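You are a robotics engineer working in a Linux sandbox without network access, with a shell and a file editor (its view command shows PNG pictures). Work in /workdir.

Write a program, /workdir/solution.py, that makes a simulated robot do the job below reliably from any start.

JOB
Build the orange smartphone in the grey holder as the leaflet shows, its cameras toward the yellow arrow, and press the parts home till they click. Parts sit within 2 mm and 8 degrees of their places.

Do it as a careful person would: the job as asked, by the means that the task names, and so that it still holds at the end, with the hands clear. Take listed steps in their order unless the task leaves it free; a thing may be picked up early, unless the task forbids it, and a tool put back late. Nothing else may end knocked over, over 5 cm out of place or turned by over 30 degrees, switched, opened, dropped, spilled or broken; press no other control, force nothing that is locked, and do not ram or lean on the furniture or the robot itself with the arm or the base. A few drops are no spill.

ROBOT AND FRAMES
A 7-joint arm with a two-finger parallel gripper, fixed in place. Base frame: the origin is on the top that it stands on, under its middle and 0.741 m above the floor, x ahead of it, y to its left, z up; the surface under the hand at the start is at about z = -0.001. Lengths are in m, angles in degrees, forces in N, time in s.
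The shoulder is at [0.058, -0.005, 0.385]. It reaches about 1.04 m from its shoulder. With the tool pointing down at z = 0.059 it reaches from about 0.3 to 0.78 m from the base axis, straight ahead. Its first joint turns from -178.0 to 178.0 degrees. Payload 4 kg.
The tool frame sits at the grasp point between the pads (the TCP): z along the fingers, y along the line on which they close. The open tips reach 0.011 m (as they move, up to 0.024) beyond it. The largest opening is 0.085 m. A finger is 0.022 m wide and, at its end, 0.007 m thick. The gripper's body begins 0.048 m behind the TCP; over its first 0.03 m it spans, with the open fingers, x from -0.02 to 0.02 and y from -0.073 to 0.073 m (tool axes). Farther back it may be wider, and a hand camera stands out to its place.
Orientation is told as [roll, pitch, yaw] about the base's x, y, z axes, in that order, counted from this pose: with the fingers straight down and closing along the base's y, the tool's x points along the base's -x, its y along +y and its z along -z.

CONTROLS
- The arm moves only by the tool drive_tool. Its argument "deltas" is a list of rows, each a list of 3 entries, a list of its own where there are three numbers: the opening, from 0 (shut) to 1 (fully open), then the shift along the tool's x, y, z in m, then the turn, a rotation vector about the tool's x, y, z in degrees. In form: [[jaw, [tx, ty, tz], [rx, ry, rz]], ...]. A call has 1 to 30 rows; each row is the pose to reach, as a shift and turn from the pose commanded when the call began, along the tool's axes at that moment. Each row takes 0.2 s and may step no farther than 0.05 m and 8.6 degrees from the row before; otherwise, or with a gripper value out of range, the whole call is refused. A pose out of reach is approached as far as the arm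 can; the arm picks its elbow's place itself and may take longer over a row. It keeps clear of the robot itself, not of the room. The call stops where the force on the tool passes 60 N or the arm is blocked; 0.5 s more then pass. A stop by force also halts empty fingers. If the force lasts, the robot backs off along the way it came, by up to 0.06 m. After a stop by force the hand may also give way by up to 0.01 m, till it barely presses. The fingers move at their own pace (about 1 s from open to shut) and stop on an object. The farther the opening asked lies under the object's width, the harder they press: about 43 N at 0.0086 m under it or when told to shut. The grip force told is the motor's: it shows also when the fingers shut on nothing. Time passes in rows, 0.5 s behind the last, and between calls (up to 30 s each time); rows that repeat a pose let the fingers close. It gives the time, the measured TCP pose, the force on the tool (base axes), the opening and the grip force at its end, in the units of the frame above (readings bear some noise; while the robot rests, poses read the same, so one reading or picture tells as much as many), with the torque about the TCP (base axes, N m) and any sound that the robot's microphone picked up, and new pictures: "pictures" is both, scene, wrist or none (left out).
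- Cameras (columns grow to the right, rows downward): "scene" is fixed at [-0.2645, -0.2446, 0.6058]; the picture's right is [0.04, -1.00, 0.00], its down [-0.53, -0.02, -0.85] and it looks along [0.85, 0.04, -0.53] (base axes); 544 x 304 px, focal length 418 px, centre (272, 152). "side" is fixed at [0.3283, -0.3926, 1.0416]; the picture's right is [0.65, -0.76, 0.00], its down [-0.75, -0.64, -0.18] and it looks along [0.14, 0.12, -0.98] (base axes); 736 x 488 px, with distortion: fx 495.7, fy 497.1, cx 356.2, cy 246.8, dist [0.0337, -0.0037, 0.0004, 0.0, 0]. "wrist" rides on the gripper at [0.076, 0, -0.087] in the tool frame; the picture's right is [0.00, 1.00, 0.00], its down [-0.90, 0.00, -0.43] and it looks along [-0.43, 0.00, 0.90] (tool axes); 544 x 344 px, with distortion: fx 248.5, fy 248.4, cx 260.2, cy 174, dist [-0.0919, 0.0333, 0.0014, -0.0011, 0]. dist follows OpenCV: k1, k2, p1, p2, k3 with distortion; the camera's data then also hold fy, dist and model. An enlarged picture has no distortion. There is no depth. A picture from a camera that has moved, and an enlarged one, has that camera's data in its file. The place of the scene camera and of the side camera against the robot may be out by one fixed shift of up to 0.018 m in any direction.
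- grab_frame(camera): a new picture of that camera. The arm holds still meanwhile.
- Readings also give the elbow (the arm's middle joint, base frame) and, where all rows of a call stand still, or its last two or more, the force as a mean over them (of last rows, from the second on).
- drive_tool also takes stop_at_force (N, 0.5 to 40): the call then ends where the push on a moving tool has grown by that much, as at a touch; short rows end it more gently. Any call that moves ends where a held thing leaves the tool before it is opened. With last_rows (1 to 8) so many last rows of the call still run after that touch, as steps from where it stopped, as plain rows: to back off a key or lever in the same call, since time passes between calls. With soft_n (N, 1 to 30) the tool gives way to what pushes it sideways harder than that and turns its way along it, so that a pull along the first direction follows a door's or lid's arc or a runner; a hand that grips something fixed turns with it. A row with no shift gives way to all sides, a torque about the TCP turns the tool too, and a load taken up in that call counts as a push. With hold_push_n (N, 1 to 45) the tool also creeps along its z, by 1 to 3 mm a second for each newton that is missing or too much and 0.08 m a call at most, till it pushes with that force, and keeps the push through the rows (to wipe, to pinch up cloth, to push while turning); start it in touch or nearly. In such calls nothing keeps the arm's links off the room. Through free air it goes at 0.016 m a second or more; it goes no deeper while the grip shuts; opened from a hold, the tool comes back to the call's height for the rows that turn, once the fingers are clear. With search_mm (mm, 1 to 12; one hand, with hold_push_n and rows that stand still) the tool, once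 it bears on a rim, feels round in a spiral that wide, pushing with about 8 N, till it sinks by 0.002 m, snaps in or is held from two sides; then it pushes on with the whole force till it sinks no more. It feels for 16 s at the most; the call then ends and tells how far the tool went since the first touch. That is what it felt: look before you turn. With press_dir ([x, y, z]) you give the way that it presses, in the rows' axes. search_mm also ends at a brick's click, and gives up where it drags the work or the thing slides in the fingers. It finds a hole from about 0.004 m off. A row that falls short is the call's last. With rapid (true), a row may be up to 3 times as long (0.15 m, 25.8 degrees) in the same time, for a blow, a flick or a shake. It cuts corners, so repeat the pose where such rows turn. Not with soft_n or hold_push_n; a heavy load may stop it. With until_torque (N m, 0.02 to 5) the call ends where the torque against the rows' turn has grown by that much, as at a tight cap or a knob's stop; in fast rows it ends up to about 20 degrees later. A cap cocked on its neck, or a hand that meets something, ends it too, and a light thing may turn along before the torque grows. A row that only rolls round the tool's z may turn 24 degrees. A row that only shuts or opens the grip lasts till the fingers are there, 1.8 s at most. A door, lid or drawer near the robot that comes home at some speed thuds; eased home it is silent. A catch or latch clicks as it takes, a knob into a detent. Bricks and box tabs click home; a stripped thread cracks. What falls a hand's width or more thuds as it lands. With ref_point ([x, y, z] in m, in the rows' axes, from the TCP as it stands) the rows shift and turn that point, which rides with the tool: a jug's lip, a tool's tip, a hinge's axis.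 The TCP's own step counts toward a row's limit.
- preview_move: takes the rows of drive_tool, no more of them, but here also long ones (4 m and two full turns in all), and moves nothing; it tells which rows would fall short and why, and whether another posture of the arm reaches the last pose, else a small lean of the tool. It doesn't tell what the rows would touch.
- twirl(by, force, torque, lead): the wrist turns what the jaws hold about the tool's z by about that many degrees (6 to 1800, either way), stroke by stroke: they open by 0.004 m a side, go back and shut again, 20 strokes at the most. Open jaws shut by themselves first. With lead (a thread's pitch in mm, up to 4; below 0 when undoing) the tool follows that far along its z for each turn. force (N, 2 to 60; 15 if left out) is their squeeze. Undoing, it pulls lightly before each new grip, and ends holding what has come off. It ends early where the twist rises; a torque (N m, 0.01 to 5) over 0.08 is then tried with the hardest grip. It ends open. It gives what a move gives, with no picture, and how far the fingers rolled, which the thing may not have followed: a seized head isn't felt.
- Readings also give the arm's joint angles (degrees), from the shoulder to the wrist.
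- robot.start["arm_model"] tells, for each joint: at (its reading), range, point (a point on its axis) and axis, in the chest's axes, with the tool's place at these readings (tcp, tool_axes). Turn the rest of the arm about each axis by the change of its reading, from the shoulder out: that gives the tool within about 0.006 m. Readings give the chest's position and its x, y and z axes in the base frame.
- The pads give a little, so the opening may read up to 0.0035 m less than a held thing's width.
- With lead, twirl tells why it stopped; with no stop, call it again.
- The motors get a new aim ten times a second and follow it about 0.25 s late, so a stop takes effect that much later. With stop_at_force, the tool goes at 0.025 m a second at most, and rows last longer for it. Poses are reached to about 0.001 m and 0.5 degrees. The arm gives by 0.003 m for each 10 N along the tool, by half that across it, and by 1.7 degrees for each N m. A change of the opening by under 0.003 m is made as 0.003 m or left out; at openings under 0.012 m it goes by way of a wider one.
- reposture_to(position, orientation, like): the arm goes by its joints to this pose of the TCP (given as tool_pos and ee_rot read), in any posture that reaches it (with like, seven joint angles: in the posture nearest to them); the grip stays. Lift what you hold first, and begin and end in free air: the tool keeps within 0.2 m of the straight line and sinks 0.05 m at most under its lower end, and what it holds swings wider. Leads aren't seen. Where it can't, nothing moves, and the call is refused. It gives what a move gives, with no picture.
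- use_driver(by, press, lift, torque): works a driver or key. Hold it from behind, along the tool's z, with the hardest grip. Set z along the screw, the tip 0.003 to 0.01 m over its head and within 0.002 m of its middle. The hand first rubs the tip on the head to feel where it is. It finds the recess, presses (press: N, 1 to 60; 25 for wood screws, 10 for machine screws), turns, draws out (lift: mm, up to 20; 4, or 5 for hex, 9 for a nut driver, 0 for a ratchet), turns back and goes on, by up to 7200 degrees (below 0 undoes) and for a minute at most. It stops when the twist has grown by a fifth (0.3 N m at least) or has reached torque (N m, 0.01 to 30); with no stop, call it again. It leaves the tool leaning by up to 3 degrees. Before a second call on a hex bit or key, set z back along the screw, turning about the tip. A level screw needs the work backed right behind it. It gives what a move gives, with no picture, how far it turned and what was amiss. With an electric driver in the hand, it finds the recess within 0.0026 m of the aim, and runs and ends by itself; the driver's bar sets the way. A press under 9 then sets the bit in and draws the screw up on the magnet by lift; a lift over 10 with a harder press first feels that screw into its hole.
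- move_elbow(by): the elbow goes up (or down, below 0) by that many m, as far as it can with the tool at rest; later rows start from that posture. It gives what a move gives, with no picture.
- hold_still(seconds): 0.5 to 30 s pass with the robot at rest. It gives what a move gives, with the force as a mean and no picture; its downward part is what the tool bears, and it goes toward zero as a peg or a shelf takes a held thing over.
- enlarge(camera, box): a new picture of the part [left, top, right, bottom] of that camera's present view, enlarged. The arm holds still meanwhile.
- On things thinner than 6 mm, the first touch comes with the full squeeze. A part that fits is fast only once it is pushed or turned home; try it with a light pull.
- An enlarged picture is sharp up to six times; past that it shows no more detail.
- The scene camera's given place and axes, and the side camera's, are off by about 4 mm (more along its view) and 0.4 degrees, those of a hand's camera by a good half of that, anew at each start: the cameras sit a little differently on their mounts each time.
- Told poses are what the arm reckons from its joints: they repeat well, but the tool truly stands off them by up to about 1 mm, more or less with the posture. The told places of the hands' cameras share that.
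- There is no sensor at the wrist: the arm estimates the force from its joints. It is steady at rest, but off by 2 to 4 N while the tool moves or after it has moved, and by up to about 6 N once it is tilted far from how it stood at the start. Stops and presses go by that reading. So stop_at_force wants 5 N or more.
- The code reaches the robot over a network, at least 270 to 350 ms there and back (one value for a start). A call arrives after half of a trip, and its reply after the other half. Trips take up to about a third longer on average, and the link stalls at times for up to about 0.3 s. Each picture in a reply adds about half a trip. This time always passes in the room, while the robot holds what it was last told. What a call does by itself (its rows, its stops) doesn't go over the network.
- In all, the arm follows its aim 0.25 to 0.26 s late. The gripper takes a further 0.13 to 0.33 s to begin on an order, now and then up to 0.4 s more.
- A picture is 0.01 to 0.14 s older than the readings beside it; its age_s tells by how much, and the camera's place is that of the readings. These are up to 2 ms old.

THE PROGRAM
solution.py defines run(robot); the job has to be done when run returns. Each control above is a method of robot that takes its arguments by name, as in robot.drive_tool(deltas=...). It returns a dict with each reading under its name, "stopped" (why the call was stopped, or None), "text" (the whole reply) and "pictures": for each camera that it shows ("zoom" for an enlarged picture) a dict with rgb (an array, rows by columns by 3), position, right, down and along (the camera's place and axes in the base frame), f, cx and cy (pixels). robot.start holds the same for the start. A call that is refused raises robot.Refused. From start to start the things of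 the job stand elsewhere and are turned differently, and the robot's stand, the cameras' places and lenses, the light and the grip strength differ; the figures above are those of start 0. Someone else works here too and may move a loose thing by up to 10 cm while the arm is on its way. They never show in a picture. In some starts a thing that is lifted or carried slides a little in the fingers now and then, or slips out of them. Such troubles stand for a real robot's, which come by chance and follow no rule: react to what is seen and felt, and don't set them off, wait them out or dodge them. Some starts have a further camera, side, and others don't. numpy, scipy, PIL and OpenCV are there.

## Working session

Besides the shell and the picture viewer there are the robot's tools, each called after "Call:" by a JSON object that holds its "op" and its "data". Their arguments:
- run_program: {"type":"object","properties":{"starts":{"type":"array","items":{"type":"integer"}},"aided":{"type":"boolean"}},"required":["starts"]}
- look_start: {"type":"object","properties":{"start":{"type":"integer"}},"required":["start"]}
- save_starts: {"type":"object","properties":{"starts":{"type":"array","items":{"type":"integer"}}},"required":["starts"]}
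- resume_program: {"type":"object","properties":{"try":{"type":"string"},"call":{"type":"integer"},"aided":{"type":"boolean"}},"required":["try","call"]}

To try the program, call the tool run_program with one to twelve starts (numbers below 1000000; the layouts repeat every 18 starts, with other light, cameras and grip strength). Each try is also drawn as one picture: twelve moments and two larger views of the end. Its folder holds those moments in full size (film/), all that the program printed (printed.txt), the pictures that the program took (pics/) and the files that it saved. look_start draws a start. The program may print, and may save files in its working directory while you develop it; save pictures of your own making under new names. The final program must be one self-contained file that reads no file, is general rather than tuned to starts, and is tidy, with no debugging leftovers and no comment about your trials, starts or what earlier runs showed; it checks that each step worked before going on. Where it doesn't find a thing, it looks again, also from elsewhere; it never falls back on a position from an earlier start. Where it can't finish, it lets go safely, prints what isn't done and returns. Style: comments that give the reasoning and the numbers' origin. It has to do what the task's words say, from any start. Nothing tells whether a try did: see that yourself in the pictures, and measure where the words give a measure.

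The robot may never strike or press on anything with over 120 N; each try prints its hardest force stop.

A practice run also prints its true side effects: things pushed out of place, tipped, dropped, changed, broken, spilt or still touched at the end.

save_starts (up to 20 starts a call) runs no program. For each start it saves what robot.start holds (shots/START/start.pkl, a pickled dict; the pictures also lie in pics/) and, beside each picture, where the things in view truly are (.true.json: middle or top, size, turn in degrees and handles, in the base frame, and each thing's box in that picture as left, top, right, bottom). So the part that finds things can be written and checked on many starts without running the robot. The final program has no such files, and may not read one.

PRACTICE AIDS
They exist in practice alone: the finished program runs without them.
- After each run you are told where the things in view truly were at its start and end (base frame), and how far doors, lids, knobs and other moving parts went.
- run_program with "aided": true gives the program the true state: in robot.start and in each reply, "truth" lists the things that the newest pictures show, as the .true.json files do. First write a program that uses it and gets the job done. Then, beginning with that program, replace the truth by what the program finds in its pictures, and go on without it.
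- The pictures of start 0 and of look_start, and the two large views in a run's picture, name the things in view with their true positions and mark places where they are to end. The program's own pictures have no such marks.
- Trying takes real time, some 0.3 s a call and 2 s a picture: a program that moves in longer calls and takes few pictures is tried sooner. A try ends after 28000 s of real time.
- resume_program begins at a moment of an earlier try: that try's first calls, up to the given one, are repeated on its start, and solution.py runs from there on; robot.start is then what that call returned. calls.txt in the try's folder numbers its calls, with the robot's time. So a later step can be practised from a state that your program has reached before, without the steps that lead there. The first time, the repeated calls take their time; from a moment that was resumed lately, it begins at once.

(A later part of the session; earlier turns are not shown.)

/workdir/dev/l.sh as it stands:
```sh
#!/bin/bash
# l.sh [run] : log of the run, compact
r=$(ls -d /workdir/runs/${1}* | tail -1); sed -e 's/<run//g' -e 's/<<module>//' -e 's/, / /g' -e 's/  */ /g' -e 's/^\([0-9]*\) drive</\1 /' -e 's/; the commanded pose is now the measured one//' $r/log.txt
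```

Call:
{"op": "run_program", "data": {"starts": [7], "aided": true}}

```text
start 7: the program ran to its end; ended at 203 s after 105 calls; force stops 0; side effects: none; picture: runs/018_start7/film.png
truly, at the start (base frame, m): small phone frame middle [0.394, -0.125, 0.005], turned -54.0 degrees; phone earpiece middle [0.522, 0.006, 0.005], turned -54.0 degrees; headphone jack middle [0.468, 0.078, 0.005], turned -54.0 degrees; sim reader middle [0.395, -0.033, 0.004], turned -54.0 degrees; memory card reader middle [0.368, 0.004, 0.004], turned -54.0 degrees; vibration motor middle [0.351, -0.066, 0.005], turned -54.0 degrees; phone loudspeaker middle [0.596, -0.332, 0.005], turned -55.0 degrees; rear camera middle [0.549, -0.032, 0.005], turned -54.0 degrees; front camera middle [0.494, 0.043, 0.005], turned -54.0 degrees; small main board middle [0.49, -0.053, 0.004], turned -54.0 degrees; large shield middle [0.448, 0.004, 0.004], turned -54.0 degrees; small shield middle [0.419, 0.044, 0.004], turned -54.0 degrees; charging port board middle [0.288, -0.065, 0.005], turned -54.0 degrees; small phone battery middle [0.539, -0.38, 0.005], turned -55.0 degrees; wide board bracket middle [0.453, -0.272, -0.006], turned -25.0 degrees; narrow antenna bracket middle [0.732, -0.263, 0.002], turned -55.0 degrees
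truly, at the end (base frame, m): small phone frame middle [0.394, -0.125, 0.005], turned -54.0 degrees; phone earpiece middle [0.522, 0.006, 0.005], turned -54.0 degrees; headphone jack middle [0.468, 0.078, 0.005], turned -54.0 degrees; sim reader middle [0.395, -0.033, 0.004], turned -54.0 degrees; memory card reader middle [0.368, 0.004, 0.004], turned -54.0 degrees; vibration motor middle [0.351, -0.066, 0.005], turned -54.0 degrees; phone loudspeaker middle [0.596, -0.332, 0.005], turned -55.0 degrees; rear camera middle [0.549, -0.032, 0.005], turned -54.0 degrees; front camera middle [0.494, 0.043, 0.005], turned -54.0 degrees; small main board middle [0.49, -0.053, 0.004], turned -54.0 degrees; large shield middle [0.448, 0.004, 0.004], turned -54.0 degrees; small shield middle [0.419, 0.044, 0.004], turned -54.0 degrees; charging port board middle [0.288, -0.065, 0.005], turned -54.0 degrees; small phone battery middle [0.539, -0.38, 0.005], turned -55.0 degrees; wide board bracket middle [0.453, -0.272, -0.006], turned -25.0 degrees; narrow antenna bracket middle [0.732, -0.263, 0.002], turned -55.0 degrees
calls 105 real 105 cpu 1
```

```bash
cd /workdir && dev/l.sh | grep RES | cut -c1-170
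```

```text
 # RES jog2 
RES x 2 -1 -4 -4 -4 -1 -5 -5 1 -4 -2 -2 -4 -1 -5 -1 
RES y 4 4 4 4 4 5 6 6 8 8 8 6 7 8 8 3 
RES z 3 3 4 4 4 3 4 4 3 3 1 4 4 3 4 5
 # RES jog1.2 
RES x 0 1 4 3 1 3 1 2 0 2 
RES y 0 1 -1 1 2 3 2 4 3 4 
RES z 0 0 0 -3 -1 -3 -1 -3 -1 -4
 # RES z3 
RES x -2 -1 -1 0 -1 -1 -1 -2 -1 1 1 -1 
RES y -4 -2 -1 0 -2 -3 -3 -5 -2 -1 -1 0 
RES z 5 7 3 1 2 3 1 0 6 2 0 5
 # RES yaw1 
RES x 1 1 2 1 2 3 2 3 3 3 2 2 
RES y -1 -2 -2 -3 -4 -4 -5 -6 -4 -4 -6 -6 
RES z 1 3 -6 -4 -3 -1 1 3 2 -6 -3 -1 
RES c 0 0 1 2 1 1 2 2 1 2 2 1
 # RES step.2 
RES x -1 -1 -1 6 6 6 6 6 6 20 20 20 20 20 
RES y 1 1 1 5 5 5 5 5 5 2 3 3 3 3 
RES z -1 -1 -1 0 0 0 0 0 0 1 0 0 0 0
 # RES stepyaw.1 
RES c 0 0 0 5 5 5 5 5 10 10 10 10
 # RES h 0 0 -0.3363520850167454
 # RES h 32 58 3.5636479149832603
 # RES h 0 65.5 -0.23635208501673688
 # RES h 0 77 -1.736352085016744
 # RES h 42 0 -14.136352085016743
 # RES h 70 0 -24.23635208501674
```

```bash
cd /workdir && ls -la . src dev && cat src/1_geometry.py src/2_kit.py
```

```text
.:
total 4984
drwxr-xr-x  9 agent agent    4096 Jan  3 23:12 .
drwxr-xr-x 22 root  root     4096 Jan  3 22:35 ..
drwxr-xr-x  2 agent agent    4096 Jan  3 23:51 __pycache__
drwxr-xr-x  2 agent agent    4096 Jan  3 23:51 dev
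-rw-r--r--  1 agent agent 5014245 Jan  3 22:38 leaflet.png
drwxr-xr-x  2 agent agent    4096 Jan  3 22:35 pics
drwxr-xr-x 18 agent agent    4096 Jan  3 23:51 runs
drwxr-xr-x 40 agent agent    4096 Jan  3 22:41 shots
-rw-r--r--  1 agent agent   37703 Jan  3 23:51 solution.py
drwxr-xr-x  2 agent agent    4096 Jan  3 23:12 src
drwxr-xr-x  3 agent agent    4096 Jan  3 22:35 start0

dev:
total 128
drwxr-xr-x 2 agent agent 4096 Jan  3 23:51 .
drwxr-xr-x 9 agent agent 4096 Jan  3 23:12 ..
-rw-r--r-- 1 agent agent 5321 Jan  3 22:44 base.py
-rwxr-xr-x 1 agent agent  218 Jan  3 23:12 build.sh
-rw-r--r-- 1 agent agent 1139 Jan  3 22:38 e1.py
-rw-r--r-- 1 agent agent 1571 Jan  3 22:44 e2.py
-rw-r--r-- 1 agent agent 1733 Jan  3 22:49 e3.py
-rw-r--r-- 1 agent agent 1433 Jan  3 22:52 e4.py
-rwxr-xr-x 1 agent agent  256 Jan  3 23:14 l.sh
-rw-r--r-- 1 agent agent 1099 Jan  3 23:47 load.py
-rw-r--r-- 1 agent agent  560 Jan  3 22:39 mont.py
-rwxr-xr-x 1 agent agent  599 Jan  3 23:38 v.sh
-rw-r--r-- 1 agent agent 3984 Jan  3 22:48 vis.py
-rw-r--r-- 1 agent agent 3609 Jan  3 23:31 wrap.py
-rw-r--r-- 1 agent agent 4091 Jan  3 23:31 x0.py
-rw-r--r-- 1 agent agent 4321 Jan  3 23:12 x1.py
-rw-r--r-- 1 agent agent 4290 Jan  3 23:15 x2.py
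-rw-r--r-- 1 agent agent 4689 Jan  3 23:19 x3.py
-rw-r--r-- 1 agent agent 4479 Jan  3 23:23 x4.py
-rw-r--r-- 1 agent agent 5704 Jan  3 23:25 x5.py
-rw-r--r-- 1 agent agent 5628 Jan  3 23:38 x6.py
-rw-r--r-- 1 agent agent 5205 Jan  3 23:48 x7.py
-rw-r--r-- 1 agent agent 5182 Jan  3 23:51 x8.py

src:
total 48
drwxr-xr-x 2 agent agent  4096 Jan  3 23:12 .
drwxr-xr-x 9 agent agent  4096 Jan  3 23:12 ..
-rw-r--r-- 1 agent agent  1319 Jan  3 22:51 1_geometry.py
-rw-r--r-- 1 agent agent  8203 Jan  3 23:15 2_kit.py
-rw-r--r-- 1 agent agent 10676 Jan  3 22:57 3_vision.py
-rw-r--r-- 1 agent agent  8714 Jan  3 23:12 4_arm.py
"""Builds the orange smartphone in its holder, in the leaflet's order.

Lengths are in mm and angles in degrees; poses are 4 x 4 matrices in the base frame.
"""
import itertools
from dataclasses import dataclass

import cv2
import numpy as np
from scipy.spatial.transform import Rotation


class Trouble(Exception):
    """A step did not work out."""


# ------------------------------------------------------------------ geometry

DOWN = np.diag([-1.0, 1.0, -1.0, 1.0])  # the tool's axes at roll = pitch = yaw = 0
inv = np.linalg.inv
norm = np.linalg.norm


def pose(place=(0, 0, 0), turn=(0, 0, 0)):
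    T = np.eye(4)
    T[:3, :3] = cv2.Rodrigues(np.radians(np.asarray(turn, float)))[0]
    T[:3, 3] = place
    return T


def level(x=0.0, y=0.0, z=0.0, yaw=0.0):
    return pose((x, y, z), (0, 0, yaw))


def carry(T, points):
    return np.asarray(points) @ T[:3, :3].T + T[:3, 3]


def turn_of(T):
    return Rotation.from_matrix(T[:3, :3]).as_rotvec(degrees=True)


def yaw_of(T):
    return np.degrees(np.arctan2(-T[0, 1], T[1, 1]))


def tilt_of(T):
    return np.degrees(np.arccos(min(1.0, abs(T[2, 2]))))


def wrap(angle, period=360.0):
    return (angle + period / 2) % period - period / 2


def apart(A, B):
    """Distance between two poses as seen from above."""
    return norm(A[:2, 3] - B[:2, 3])


# ------------------------------------------------------------------- the kit
# Sizes, patterns and colours are measured on enlarged pictures of the kit. A model's
# origin is the middle of its underside; +y is the end that goes toward the arrow.

STEEL, WHITE, BLACK, SLATE = (150, 150, 148), (185, 185, 180), (45, 45, 48), (100, 103, 112)
GOLD, COPPER, RED, ORANGE = (175, 138, 48), (170, 98, 52), (165, 45, 42), (195, 72, 42)
GREEN, BLUE, LENS = (45, 108, 62), (40, 62, 120), (45, 55, 105)


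@dataclass
class Face:
    """A level rounded rectangle of one colour.

    Where a wall has the colour of the face above it, the edge that shows is the wall's
    foot. `near` and `far` give that height for the sides toward and away from the camera.
    """
    colour: tuple
    w: float
    h: float
    z: float
    r: float = 0.0
    x: float = 0.0
    y: float = 0.0
    near: float = None
    far: float = None

    def depth(self, points):
        """How far points lie inside the outline (negative outside)."""
        d = abs(points[..., :2] - (self.x, self.y)) - (self.w / 2 - self.r, self.h / 2 - self.r)
        return self.r - norm(np.maximum(d, 0), axis=-1) - np.minimum(d.max(-1), 0)

    def outline(self, step):
        """Rows of x, y, outward normal, near height and far height along the outline."""
        a, b, rows = self.w / 2 - self.r, self.h / 2 - self.r, []

        def spread(half):
            n = int(np.ceil(2 * half / step)) if half > 0.45 else 0
            return ((np.arange(n) + 0.5) * 2 / max(n, 1) - 1) * half

        for s in (1, -1):
            rows += [(u, s * self.h / 2, 0, s) for u in spread(a)]
            rows += [(s * self.w / 2, u, s, 0) for u in spread(b)]
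        if self.r > 1.2 or not rows:
            n = 4 * int(np.ceil(2 * self.r / step))
            for t in (np.arange(n) + 0.5) * 2 * np.pi / n:
                c, s = np.cos(t), np.sin(t)
                rows.append((np.sign(c) * a + self.r * c, np.sign(s) * b + self.r * s, c, s))
        heights = [self.z if z is None else z for z in (self.near, self.far)]
        return np.array([(x + self.x, y + self.y, nx, ny, *heights) for x, y, nx, ny in rows])


def disc(colour, d, z, **more):
    return Face(colour, d, d, z, d / 2, **more)


def grid(colour, w, h, z, xs, ys, **more):
    return [Face(colour, w, h, z, x=x, y=y, **more) for x in xs for y in ys]


class Model:
    """How a thing looks from above: faces painted one over the other."""

    def __init__(self, name, height, folds, faces):
        self.name, self.faces, self.height = name, faces, height
        self.folds = folds  # it looks the same after 1/folds of a turn; 0 if it is round
        self.size = np.array([2 * max(abs(f.x) + f.w / 2 for f in faces),
                              2 * max(abs(f.y) + f.h / 2 for f in faces)])
        self.colours = np.array([f.colour for f in faces] + [(0, 0, 0)], float)
        edges = np.vstack([f.outline(np.sqrt(self.size.prod()) / 30 + 0.4) for f in faces])
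        inner, outer = (self.face_at(edges[:, :2] + s * edges[:, 2:4]) for s in (-0.1, 0.1))
        step = self.colours[outer] - self.colours[inner]
        keep = (outer < 0) | step.any(1)
        # The colour step across an edge is known, except at the rim, where anything may lie behind.
        step = np.where(outer[:, None] < 0, 0, step / np.maximum(norm(step, axis=1), 1)[:, None])
        self.edges, self.steps = edges[keep], step[keep]
        # Points away from all edges, with the face that each lies on, for comparing colours.
        points = (np.random.default_rng(0).random((500, 2)) - 0.5) * self.size
        index, clear = self.face_at(points), np.min([abs(f.depth(points)) for f in faces], 0)
        keep = (index >= 0) & (clear > 0.2 + self.size.min() / 100)
        self.patches = np.c_[points, np.array([f.z for f in faces])[index]][keep], index[keep]

    def face_at(self, points):
        index = np.full(points.shape[:-1], -1)
        for k, face in enumerate(self.faces):
            index[face.depth(points) > 0] = k
        return index

    def corners(self, margin=0.0):
        x, y = self.size / 2 + margin
        return np.array(list(itertools.product((-x, x), (-y, y), (0, self.height))))

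    def box(self, T, margin=0.0):
        corners = self.corners(margin)
        return T, corners[0], corners[-1]


FLOOR, RIM = 2.4, 3.8  # heights of the frame's pocket floors and of the walls between them

JACK = Model("headphone jack", 4.2, 2, [
    Face(GREEN, 7, 14, 4.0, 0.8), *grid(GOLD, 1.5, 2.2, 4.2, (-2, 2), (-4, 0, 4))])
EARPIECE = Model("earpiece", 3.4, 2, [Face(STEEL, 15, 9, 3.1, 0.8), Face(BLACK, 12, 6, 3.4, 1.5)])
FRONT_CAMERA = Model("front camera", 4.0, 4, [
    Face(GOLD, 9, 9, 3.7, 0.8), disc(BLACK, 6.4, 4), disc(LENS, 1.4, 4)])
REAR_CAMERA = Model("rear camera", 5.0, 4, [
    Face(STEEL, 12, 12, 4.6, 0.8), disc(BLACK, 9.4, 5), disc(LENS, 2, 5)])
MOTOR = Model("vibration motor", 3.4, 0, [disc(STEEL, 10, 3.1), disc(RED, 8, 3.4)])
CARD_READER = Model("memory card reader", 3.2, 2, [
    Face(STEEL, 11, 14, 2.9, 0.8), *grid(GOLD, 0.8, 8, 3.2, np.arange(-3.5, 4, 1.4), (0,))])
SIM_READER = Model("sim reader", 3.2, 2, [
    Face(STEEL, 11, 24, 2.9, 0.8), *grid(BLACK, 2, 4, 3.2, (-2.4, 2.4), (-7, 0, 7))])
SPEAKER = Model("loudspeaker", 4.2, 2, [
    Face(BLACK, 19, 15, 3.9, 1.5, near=0.5), Face(SLATE, 14, 10, 4.2, 2)])
PORT_BOARD = Model("charging port board", 4.2, 1, [
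    Face(GREEN, 28, 15, 1.6, 1), Face(STEEL, 8.8, 7, 4.2, 0.8, 2.5, -4),
    Face(BLACK, 8, 3.4, 2.6, 0, -8, 3.8, near=1.6)])
MAIN_BOARD = Model("main board", 2.6, 1, [
    Face(BLUE, 50, 22, 2.6, 1), Face(WHITE, 3.8, 13.2, 2.6, x=21.6),
    Face(GOLD, 14.55, 16.55, 1.6, 0.8, 11, near=2.6), Face(BLUE, 12.5, 14.5, 1.6, 0.5, 11),
    Face(GOLD, 24.55, 16.55, 1.6, 0.8, -10.5, near=2.6), Face(BLUE, 22.5, 14.5, 1.6, 0.5, -10.5),
    Face(BLACK, 8, 9, 1.6, x=11), Face(BLACK, 11, 11, 1.6, x=-13), Face(BLACK, 5, 7, 1.6, x=-3.5, y=2)])
SMALL_SHIELD = Model("small shield", 2.8, 2, [
    Face(COPPER, 14, 16, 2.5, 0.6), *grid(BLACK, 1, 1, 2.8, (-3.5, 3.5), (-4, 0, 4), r=0.5)])
LARGE_SHIELD = Model("large shield", 2.8, 2, [
    Face(STEEL, 24, 16, 2.5, 0.6), *grid(BLACK, 1, 1, 2.8, (-6, 6), (-4, 0, 4), r=0.5)])
BATTERY = Model("battery", 4.6, 1, [
    Face(BLACK, 40, 57, 4.2, 1.5, near=0.5), Face(WHITE, 38, 49, 4.6, 0.5, y=-3),
    Face(COPPER, 38, 5.6, 4.6, y=24.9)])
WIDE_BRACKET = Model("wide bracket", 4.8, 2, [Face(BLACK, 53.2, 21, 4.6, near=3.8), Face(SLATE, 40, 14, 4.8)])
NARROW_BRACKET = Model("narrow bracket", 4.2, 2, [
    Face(WHITE, 52.6, 14, 4.0), *grid(GOLD, 40, 1.4, 4.2, (0,), (-3, 3))])
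COVER = Model("orange cover", 7.8, 1, [
    Face(ORANGE, 59, 126, 7.8, 8, near=0), disc(GOLD, 8, 6.8, y=26),
    disc(BLACK, 10, 6.8, x=-18, y=51)])
SENSOR = Model("fingerprint sensor", 2.8, 0, [disc(STEEL, 12, 2.5), disc(WHITE, 10, 2.8)])
GLASS = Model("camera glass", 2.8, 4, [
    Face(STEEL, 15, 15, 2.5, 1.5), Face(BLACK, 13, 13, 2.8, 1), disc(LENS, 7, 2.8)])

# The middles of the frame's pockets, which are 0.3 mm wider all round than their parts.
POCKETS = {JACK: (22, 50), EARPIECE: (-2, 53), FRONT_CAMERA: (12, 53), REAR_CAMERA: (-18, 51),
           MOTOR: (21, -32), CARD_READER: (21, -16), SIM_READER: (21, 6), SPEAKER: (15, -50),
           PORT_BOARD: (-10.5, -50), MAIN_BOARD: (0, 31.5), BATTERY: (-6.5, -10.5)}
FRAME = Model("frame", RIM, 1, [
    Face(STEEL, 59, 126, FLOOR, 8), Face(BLACK, 56.4, 123.4, RIM, 6.7, near=FLOOR),
    *[Face(STEEL, *(part.size + 0.6), FLOOR, 0 if part.folds else 5.3, x, y, near=RIM)
      for part, (x, y) in POCKETS.items()]])

# The holder's bed carries the frame. The arrow is drawn as a disc inside its triangle.
PLATE, BED = 10.0, 23.5
SCREW_HEADS = grid(WHITE, 7.6, 7.6, PLATE + 1, (-42.5, 42.5), (-79, 79), r=3.8)
HOLDER = Model("holder", BED, 1, [
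    Face(SLATE, 101, 174, PLATE, 6), Face(BLACK, 45, 134, BED, near=PLATE),
    *grid(BLACK, 67, 16, BED + 3, (0,), (-59, 59), near=PLATE), *SCREW_HEADS, disc(GOLD, 13, BED, y=75)])


# The sides of the two shut fingers as the wrist camera sees them, with the slit between the pads.
FINGERS = Model("fingers", 0, 2, [Face(SLATE, 11.2, 33.8, 0), Face(BLACK, 1.6, 33.8, 0)])
```

```bash
cd /workdir && cat src/3_vision.py src/4_arm.py
```

```text
# -------------------------------------------------------------------- vision


def told_pose(picture):
    T = pose(np.array(picture["position"]) * 1000)
    T[:3, :3] = Rotation.from_matrix(np.transpose([picture[k] for k in ("right", "down", "along")])).as_matrix()
    return T


class View:
    """An undistorted picture, its camera's pose, and boxes (pose, low, high) that hide things in it."""

    def __init__(self, picture, T=None, boxes=()):
        rgb, self.f = np.ascontiguousarray(picture["rgb"]), picture["f"]
        self.centre = np.array([picture["cx"], picture["cy"]]) - 0.5
        if picture.get("dist") is not None:
            K = np.array([[self.f, 0, self.centre[0]], [0, self.f, self.centre[1]], [0, 0, 1]])
            lens = K.copy()
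            lens[1, 1] = picture.get("fy", self.f)
            rgb = cv2.undistort(rgb, lens, np.array(picture["dist"], float), None, K)
        self.rgb = cv2.GaussianBlur(rgb.astype(np.float32), (0, 0), 0.7)
        self.shape = np.array(rgb.shape[1::-1])
        self.T = told_pose(picture) if T is None else T
        self.boxes = list(boxes)

    def pixels(self, points):
        q = (points - self.T[:3, 3]) @ self.T[:3, :3]
        return self.centre + self.f * q[..., :2] / np.maximum(q[..., 2:], 1)

    def sample(self, pixels):
        return cv2.remap(self.rgb, np.clip(pixels, -9, 9999).astype(np.float32), None, cv2.INTER_CUBIC,
                         borderMode=cv2.BORDER_REPLICATE)

    def ground(self, pixel, z):
        """Where a pixel's ray meets the height z."""
        ray = self.T[:3, :3] @ np.append((pixel - self.centre) / self.f, 1)
        return self.T[:3, 3] + ray * (z - self.T[2, 3]) / min(ray[2], -0.2)

    def grain(self, point):
        """The size of a pixel at a point."""
        return max((point - self.T[:3, 3]) @ self.T[:3, 2], 1) / self.f

    def shows(self, points):
        pixels = self.pixels(points)
        seen = ((pixels > 3) & (pixels < self.shape - 4)).all(-1)
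        for T, low, high in self.boxes:
            eye = carry(inv(T), self.T[:3, 3])
            ray = carry(inv(T), points) - eye + 1e-9
            a, b = (low - eye) / ray, (high - eye) / ray
            enter, leave = np.minimum(a, b).max(-1), np.maximum(a, b).min(-1)
            seen &= (enter > leave) | (enter > 1) | (leave < 0)
        return seen


def edges_of(model, T, eye):
    """The model's edge points and normals, in its own axes, as they show from `eye`."""
    e = model.edges
    toward = ((carry(inv(T), eye)[:2] - e[:, :2]) * e[:, 2:4]).sum(1) > 0
    return np.c_[e[:, :2], np.where(toward, e[:, 4], e[:, 5])], np.c_[e[:, 2:4], np.zeros(len(e))]


class Match:
    """The picture's edges within `reach` pixels of where a model at T would have them."""

    def __init__(self, view, model, T, reach):
        points, normals = edges_of(model, T, view.T[:3, 3])
        seen = view.shows(carry(T, points))
        self.count, self.points, self.across = seen.sum(), points[seen], np.zeros((0, 2))
        self.found = self.weight = np.zeros(0)
        if not self.count:
            return
        normals, steps = normals[seen], model.steps[seen]
        at = view.pixels(carry(T, self.points))
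        along = view.pixels(carry(T, self.points + 0.1 * np.cross(normals, (0, 0, 1)))) - at
        along /= norm(along, axis=1)[:, None]
        across = along[:, ::-1] * (1, -1)
        outward = view.pixels(carry(T, self.points + 0.1 * normals)) - at
        self.across = across * np.sign((outward * across).sum(1))[:, None]
        s = np.arange(-reach - 1.5, reach + 1.6, 0.5)
        line = at[:, None] + s[:, None] * self.across[:, None]
        profile = sum(view.sample(line + k * along[:, None]) for k in (-1.2, 0, 1.2)) / 3
        slope, s = profile[:, 4:] - profile[:, :-4], s[3:-3]
        known = steps.any(1)
        power = np.where(known[:, None], (slope * steps[:, None]).sum(2), norm(slope, axis=2))
        before, here, after = power[:, :-2], power[:, 1:-1], power[:, 2:]
        peaks = np.where((here >= before) & (here >= after) & (here > 6), here, 0)  # grain stays under 6
        best = np.arange(self.count), np.argmax(np.sqrt(peaks) * np.exp(-0.5 * (s / reach) ** 2), 1)
        a, b, c = before[best], here[best], after[best]
        offset = s[best[1]] + np.clip(0.25 * (a - c) / np.minimum(a - 2 * b + c, -1e-6), -0.25, 0.25)
        self.found = (at * self.across).sum(1) + offset
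        # Rims are bevelled and catch the light, so printed edges count for more.
        self.weight = (peaks[best] > 0) * np.where(known, 1.0, 0.25)

    def misses(self, view, T):
        return (view.pixels(carry(T, self.points)) * self.across).sum(1) - self.found


def adjust(sights, spread, reaches):
    """Robust least squares on edges.

    sights(x) lists (view, model, pose) for the unknowns x, which lie within about `spread`
    of zero. Returns x and, for each sight, the share of its visible edges that agree.
    """
    x, stiffness = np.zeros(len(spread)), 1 / np.square(spread)
    for reach in reaches:
        matches = [Match(*sight, reach) for sight in sights(x)]

        def misses(values):
            return np.concatenate([m.misses(view, T) for m, (view, _, T) in zip(matches, sights(values))])

        r, weight = misses(x), np.concatenate([m.weight for m in matches])
        J = np.stack([(misses(x + e) - r) * 1e3 for e in 1e-3 * np.eye(len(x))], 1)
        d = np.zeros(len(x))
        for k in range(6):
            w = weight / (1 + ((r + J @ d) / max(0.7, reach / (1 + k))) ** 2) ** 2 / 0.4 ** 2
            d = -np.linalg.solve((J.T * w) @ J + np.diag(stiffness), (J.T * w) @ r + stiffness * x)
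        x += d
    shares = []
    for m, (view, _, T) in zip(matches, sights(x)):
        slack = 1 + np.where(m.weight < 1, 0.2, 0.03) / view.grain(T[:3, 3])
        shares.append(((m.weight > 0) & (abs(m.misses(view, T)) < slack)).sum() / max(m.count, 10))
    return x, shares


def fit(model, views, T, spread, off=0.8):
    """Refines a pose that is right to about `off` mm; returns it and the least share of agreeing edges."""
    def sights(x):
        moved = T @ pose(x[:3], x[3:6])
        # Each further picture's told place is good to 0.15 mm against the first one's.
        shifts = np.vstack([np.zeros(3), x[6:].reshape(-1, 3)])
        return [(view, model, pose(shift) @ moved) for view, shift in zip(views, shifts)]

    reach = np.clip(off / min(view.grain(T[:3, 3]) for view in views), 3, 24)
    x, shares = adjust(sights, [*spread] + [0.15] * (3 * len(views) - 3), np.geomspace(reach, 2, 4))
    return T @ pose(x[:3], x[3:6]), min(shares)


def hue(rgb):
    """Colour without brightness, and brightness, both on a log scale."""
    logs = np.log(np.maximum(rgb, 0) + 15)
    return logs - logs.mean(-1, keepdims=True), logs.mean(-1)


def likeness(view, model, T):
    """How well the colours inside the outline agree with the model's, from 0 to 1."""
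    points, index = model.patches
    points = carry(T, points)
    seen = view.shows(points)
    if seen.mean() < 0.25:
        return 0.0
    index = index[seen]
    (tint, light), (tint0, light0) = hue(view.sample(view.pixels(points[seen])[None])[0]), hue(model.colours[index])
    weight = 1 / np.sqrt(np.bincount(index)[index])
    gain = np.clip(np.average(light - light0, weights=weight), -0.7, 0.6)  # from deep shade to glare
    miss = (norm(tint - tint0, axis=1) / (0.25 + 0.3 * norm(tint0, axis=1))) ** 4 + ((light - light0 - gain) / 0.55) ** 4
    return np.average(1 / (1 + miss), weights=weight)


@dataclass
class Sighting:
    score: float
    T: np.ndarray


def edge_directions(view, points, cell):
    """The picture laid onto a grid of points, as the doubled direction of its edges."""
    over = int(np.clip(round(cell / view.grain(points.mean((0, 1)))), 1, 3))
    flat = view.sample(cv2.resize(view.pixels(points), None, fx=over, fy=over))
    flat = cv2.resize(flat, points.shape[1::-1], interpolation=cv2.INTER_AREA)
    flat = cv2.GaussianBlur(np.log(np.maximum(flat, 0) + 25), (0, 0), 0.6)
    gx, gy = (cv2.Sobel(flat, -1, *order, scale=1 / 8) for order in ((1, 0), (0, 1)))
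    xx, yy, xy = (gx * gx).sum(2), (gy * gy).sum(2), (gx * gy).sum(2)
    return (np.dstack([xx - yy, 2 * xy]) * (view.shows(points) / (xx + yy + 0.06 ** 2))[..., None]).astype(np.float32)


def spot(view, model, guess, radius, swing=180.0, spread=(2, 2, 0.5, 0.1, 0.1, 5)):
    """Sightings of a model within `radius` and `swing` of a guess, in the guess's plane, best first.

    Edge directions propose places whatever lies behind; fitted edges and colours then score them.
    """
    eye, top = view.T[:3, 3], np.median(model.edges[:, 5])
    cell = max(np.sqrt(model.size.prod()) / 45, 0.25, 0.8 * view.grain(guess[:3, 3]))
    half = int(norm(model.size) / 2 / cell) + 4
    n = int(radius / cell) + half
    ticks = np.arange(-n, n + 1) * cell
    points = carry(guess, np.dstack([*np.meshgrid(ticks, ticks), np.full((len(ticks),) * 2, top)]))
    field = edge_directions(view, points, cell)
    swing = min(swing, 180 / model.folds) if model.folds else 0
    proposals = []
    for yaw in np.linspace(-swing, swing, 2 * int(np.radians(swing) * half / 1.5) + 1) if swing > 3 else [0]:
        turn = level(yaw=yaw)
        edge, normal = (carry(turn, v) for v in edges_of(model, guess @ turn, eye))
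        ray = carry(inv(guess), eye) - edge
        edge = edge + ray * (top - edge[:, 2:]) / ray[:, 2:]
        column, row = np.clip(np.round(edge[:, :2] / cell).astype(int) + half, 0, 2 * half).T
        pattern = np.zeros((2 * half + 1, 2 * half + 1, 2), np.float32)
        np.add.at(pattern, (row, column), np.c_[normal[:, 0] ** 2 - normal[:, 1] ** 2, 2 * normal[:, 0] * normal[:, 1]])
        score = cv2.matchTemplate(field, pattern / len(edge), cv2.TM_CCORR)
        for r, c in np.argwhere((score > 0.15) & (score == cv2.dilate(score, np.ones((7, 7))))):
            proposals.append((score[r, c], ticks[c + half], ticks[r + half], yaw))
    ranked = []
    for score, x, y, yaw in sorted(proposals, reverse=True)[:120]:
        T = guess @ level(x, y, 0, yaw)
        ranked.append(Sighting(score * likeness(view, model, T), T))
    sightings, tried = [], []
    for candidate in sorted(ranked, key=lambda s: -s.score):
        outline = carry(candidate.T, model.corners())
        if len(tried) < 3 and candidate.score > 0.08 and all(abs(outline - o).max() > 4 * cell for o in tried):
            tried.append(outline)
            T, share = fit(model, [view], candidate.T, spread, 2 * cell)
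            sightings.append(Sighting(share * likeness(view, model, T), T))
    return sorted(sightings, key=lambda s: -s.score)



# ------------------------------------------------------------------- the arm

OPEN, PAD = 85.0, 11.0  # the widest opening, and half a finger's width
GIVE = 2.3  # N for each mm that the hand is sent on past a touch


def fingertip(opening):
    """How far the tips reach beyond the TCP; they swing on links 57.5 mm long."""
    return np.sqrt(57.5 ** 2 - (opening / 2 - 5.5) ** 2) - 33.4


def line(A, B, step=40.0, turn=8.0):
    """Poses from A (left out) to B, one for each row."""
    shift, turning = B[:3, 3] - A[:3, 3], turn_of(inv(A) @ B)
    n = int(max(norm(shift) / step, norm(turning) / turn)) + 1
    return [pose(shift * k / n) @ A @ pose(turn=turning * k / n) for k in range(1, n + 1)]


def raised(T, by):
    return level(z=by) @ T


class Arm:
    """Moves the tool and takes pictures with the wrist camera."""

    def __init__(self, robot):
        self.robot, self.jaw, self.clicks = robot, OPEN, 0
        start = robot.start
        self.read(start)
        self.lens = start["pictures"]["wrist"]
        self.mount = inv(self.T) @ told_pose(self.lens)
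        joints = (np.array(start["arm_model"]["point"]) @ start["chest axes"] + start["chest position"]) * 1000
        self.shoulder = np.append(joints[0, :2], joints[1, 2])
        upper, fore, self.hand = norm(np.diff([joints[1], joints[3], joints[5], self.T[:3, 3]], axis=0), axis=1)
        # The wrist's distance from the shoulder with the elbow almost folded, and almost straight.
        bends = np.radians([start["arm_model"]["range"][3][1] - 1, 16])
        self.spans = np.sqrt(upper ** 2 + fore ** 2 + 2 * upper * fore * np.cos(bends))

    def read(self, reply):
        self.T = pose(np.array(reply["tool_pos"]) * 1000)
        self.T[:3, :3] = Rotation.from_euler("xyz", reply["ee_rot"], degrees=True).as_matrix() @ DOWN[:3, :3]
        self.opening, self.stopped = reply["opening"] * 1000, reply["stopped"]
        self.joints, self.force = np.array(reply["joint angles"]), np.array(reply["contact_force"])
        self.clicks += "click" in reply["text"]

    def wrist(self, T):
        return carry(T, (0, 0, -self.hand)) - self.shoulder

    def heading(self, T):
        """The yaw at which the last joint is in the middle of its range (the camera faces outward)."""
        x, y, _ = self.wrist(T)
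        return np.degrees(np.arctan2(y, x)) + 180

    def twist(self, T):
        return wrap(yaw_of(T) - self.heading(T))

    def leeway(self, T):
        """How far a pose is within reach."""
        span = norm(self.wrist(T))
        return min(span - self.spans[0], self.spans[1] - span)

    def within_reach(self, T):
        wrist = self.wrist(T)
        radius = np.clip(norm(wrist[:2]), *np.sqrt(np.maximum(self.spans ** 2 - wrist[2] ** 2, 0)))
        return level(*wrist[:2] * (radius / norm(wrist[:2]) - 1)) @ T

    def upright(self, x, y, z, twist=0.0):
        return level(x, y, z, self.heading(level(x, y) @ DOWN) + twist) @ DOWN

    def drive(self, poses, **options):
        """Rows count from the measured pose, so that a call that fell short does not mislead the next."""
        steps = [inv(self.T) @ T for T in poses]
        rows = [[self.jaw / OPEN, (S[:3, 3] / 1000).tolist(), turn_of(S).tolist()] for S in steps]
        self.read(self.robot.drive_tool(deltas=rows, **options))
        if self.stopped and not options:
            raise Trouble(f"the arm stopped: {self.stopped}")

    def is_at(self, T, slack):
        miss = inv(self.T) @ T
        return norm(miss[:3, 3]) < slack and norm(turn_of(miss)) < slack / 2

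    def follow(self, poses):
        """Drives along a path through free air; returns whether the arm kept to it."""
        for k in range(0, len(poses), 28):
            self.drive(line(self.T, poses[k], 48, 8.5) + poses[k + 1:k + 28])
            if not self.is_at(poses[k:k + 28][-1], 12):
                return False
        return True

    def move(self, T, step=40.0):
        for _ in range(3):
            self.follow(line(self.T, T, step))
            if self.is_at(T, 2.5):
                return
        raise Trouble("the arm does not get to its aim")

    def rise(self, by):
        self.drive(line(self.T, raised(self.T, by), 10))

    def grip(self, opening):
        self.jaw = float(np.clip(opening, 0, OPEN))
        self.drive([self.T])

    def travel(self, goal, height):
        """Goes up, across at `height` and down to the goal, turning the way that the last joint allows."""
        A, B = (self.within_reach(raised(T, max(height - T[2, 3], 0))) for T in (self.T, goal))
        twist = self.joints[6] + wrap(self.twist(A) - self.joints[6])
        turning = self.heading(B) - self.heading(A) + self.twist(B) - twist
        leans = [turn_of(T @ DOWN @ level(yaw=-yaw_of(T))) for T in (A, B)]
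        n = int(max(norm(B[:3, 3] - A[:3, 3]) / 30, (abs(turning) + norm(leans[1] - leans[0])) / 8)) + 1
        across = [self.within_reach(pose(A[:3, 3] * (1 - t) + B[:3, 3] * t, leans[0] * (1 - t) + leans[1] * t)
                                    @ level(yaw=yaw_of(A) + turning * t) @ DOWN) for t in np.linspace(0, 1, n + 1)]
        path = [T for ends in zip([self.T, A] + across, [A] + across) for T in line(*ends, turn=8.4)]
        # The elbow drifts sideways over many moves; it is put back up before it comes near anything.
        if not self.follow(path) or abs(self.joints[2]) > 40 or abs(self.joints[4]) > 110:
            self.reposture(self.within_reach(raised(B, 50)))
        if not self.is_at(goal, 2.5):
            self.move(goal)

    def reposture(self, T):
        if self.T[2, 3] < T[2, 3] - 5:
            self.follow(line(self.T, self.within_reach(raised(self.T, T[2, 3] - self.T[2, 3]))))
        angles = Rotation.from_matrix((T @ DOWN)[:3, :3]).as_euler("xyz", degrees=True)
        self.read(self.robot.reposture_to(position=(T[:3, 3] / 1000).tolist(), orientation=angles.tolist(),
                                          like=[self.heading(T) - 180, 45, 0, 95, 0, 40, self.twist(T)]))
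        if self.stopped:
            raise Trouble(f"the arm stopped: {self.stopped}")

    def settle(self, goal, shift, turn):
        """Gets within `shift` (level) and `turn` of a pose.

        The arm ignores steps under a millimetre and lands a little differently after each
        larger one, so it steps aside and back until the reading is good.
        """
        for k in range(14):
            move, turning = goal[:3, 3] - self.T[:3, 3], turn_of(goal @ inv(self.T))
            far, askew = norm(move[:2]) > shift * (1 + k / 12), norm(turning) > turn * (1 + k / 12)
            if not (far or askew):
                return
            # Small misses are mostly chance, and are not passed on to the aim in full.
            move *= np.array([1, 1, 0]) * far * (1 if k == 0 or norm(move[:2]) > 1.2 else 0.5)
            turning *= askew * (1 if k == 0 or norm(turning) > 1 else 0.5)
            there = pose(self.T[:3, 3] + move, turning) @ pose(-self.T[:3, 3]) @ self.T
            aside = level(*self.T[:2, 0] * 3 * far) @ there @ level(yaw=2 * askew)
            self.drive([aside, aside] + line(aside, there))

    def touch(self, depth, force=6.0):
        """Sinks slowly until something bears; returns whether it did."""
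        self.drive(line(self.T, raised(self.T, -depth), max(1.0, depth / 29)), stop_at_force=force)
        return bool(self.stopped)

    def fingers(self):
        """Boxes round the pads, their backs and their links."""
        half, tip, boxes = self.opening / 2, fingertip(self.opening), []
        for T in (self.T, self.T @ level(yaw=180)):
            boxes += [(T, np.array([-12, half - 0.2, tip - 40]), np.array([12, half + 8, tip + 0.5])),
                      (T, np.array([-9, half + 6, tip - 40]), np.array([9, half + 17, tip - 4])),
                      (T, np.array([-20, half - 6, -80]), np.array([20, half + 50, tip - 38]))]
        return boxes

    def look(self, points=None):
        """A picture of the given points, as large as it gets, or of the whole view."""
        camera, size = self.T @ self.mount, np.array(self.lens["rgb"].shape[1::-1])
        low, high = np.zeros(2), size
        if points is not None:
            q = carry(inv(camera), points)
            pixels = (self.lens["cx"], self.lens["cy"]) + self.lens["f"] * q[:, :2] / np.maximum(q[:, 2:], 1)
            low, high = np.clip([pixels.min(0), pixels.max(0)], 0, size)
        extent = size * max(((high - low) / size).max(), 1 / 6)
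        corner = np.clip((low + high - extent) / 2, 0, size - extent)
        reply = self.robot.enlarge(camera="wrist", box=[int(v) for v in (*corner, *(corner + extent))])
        return View(reply["pictures"]["zoom"], camera, self.fingers())
```

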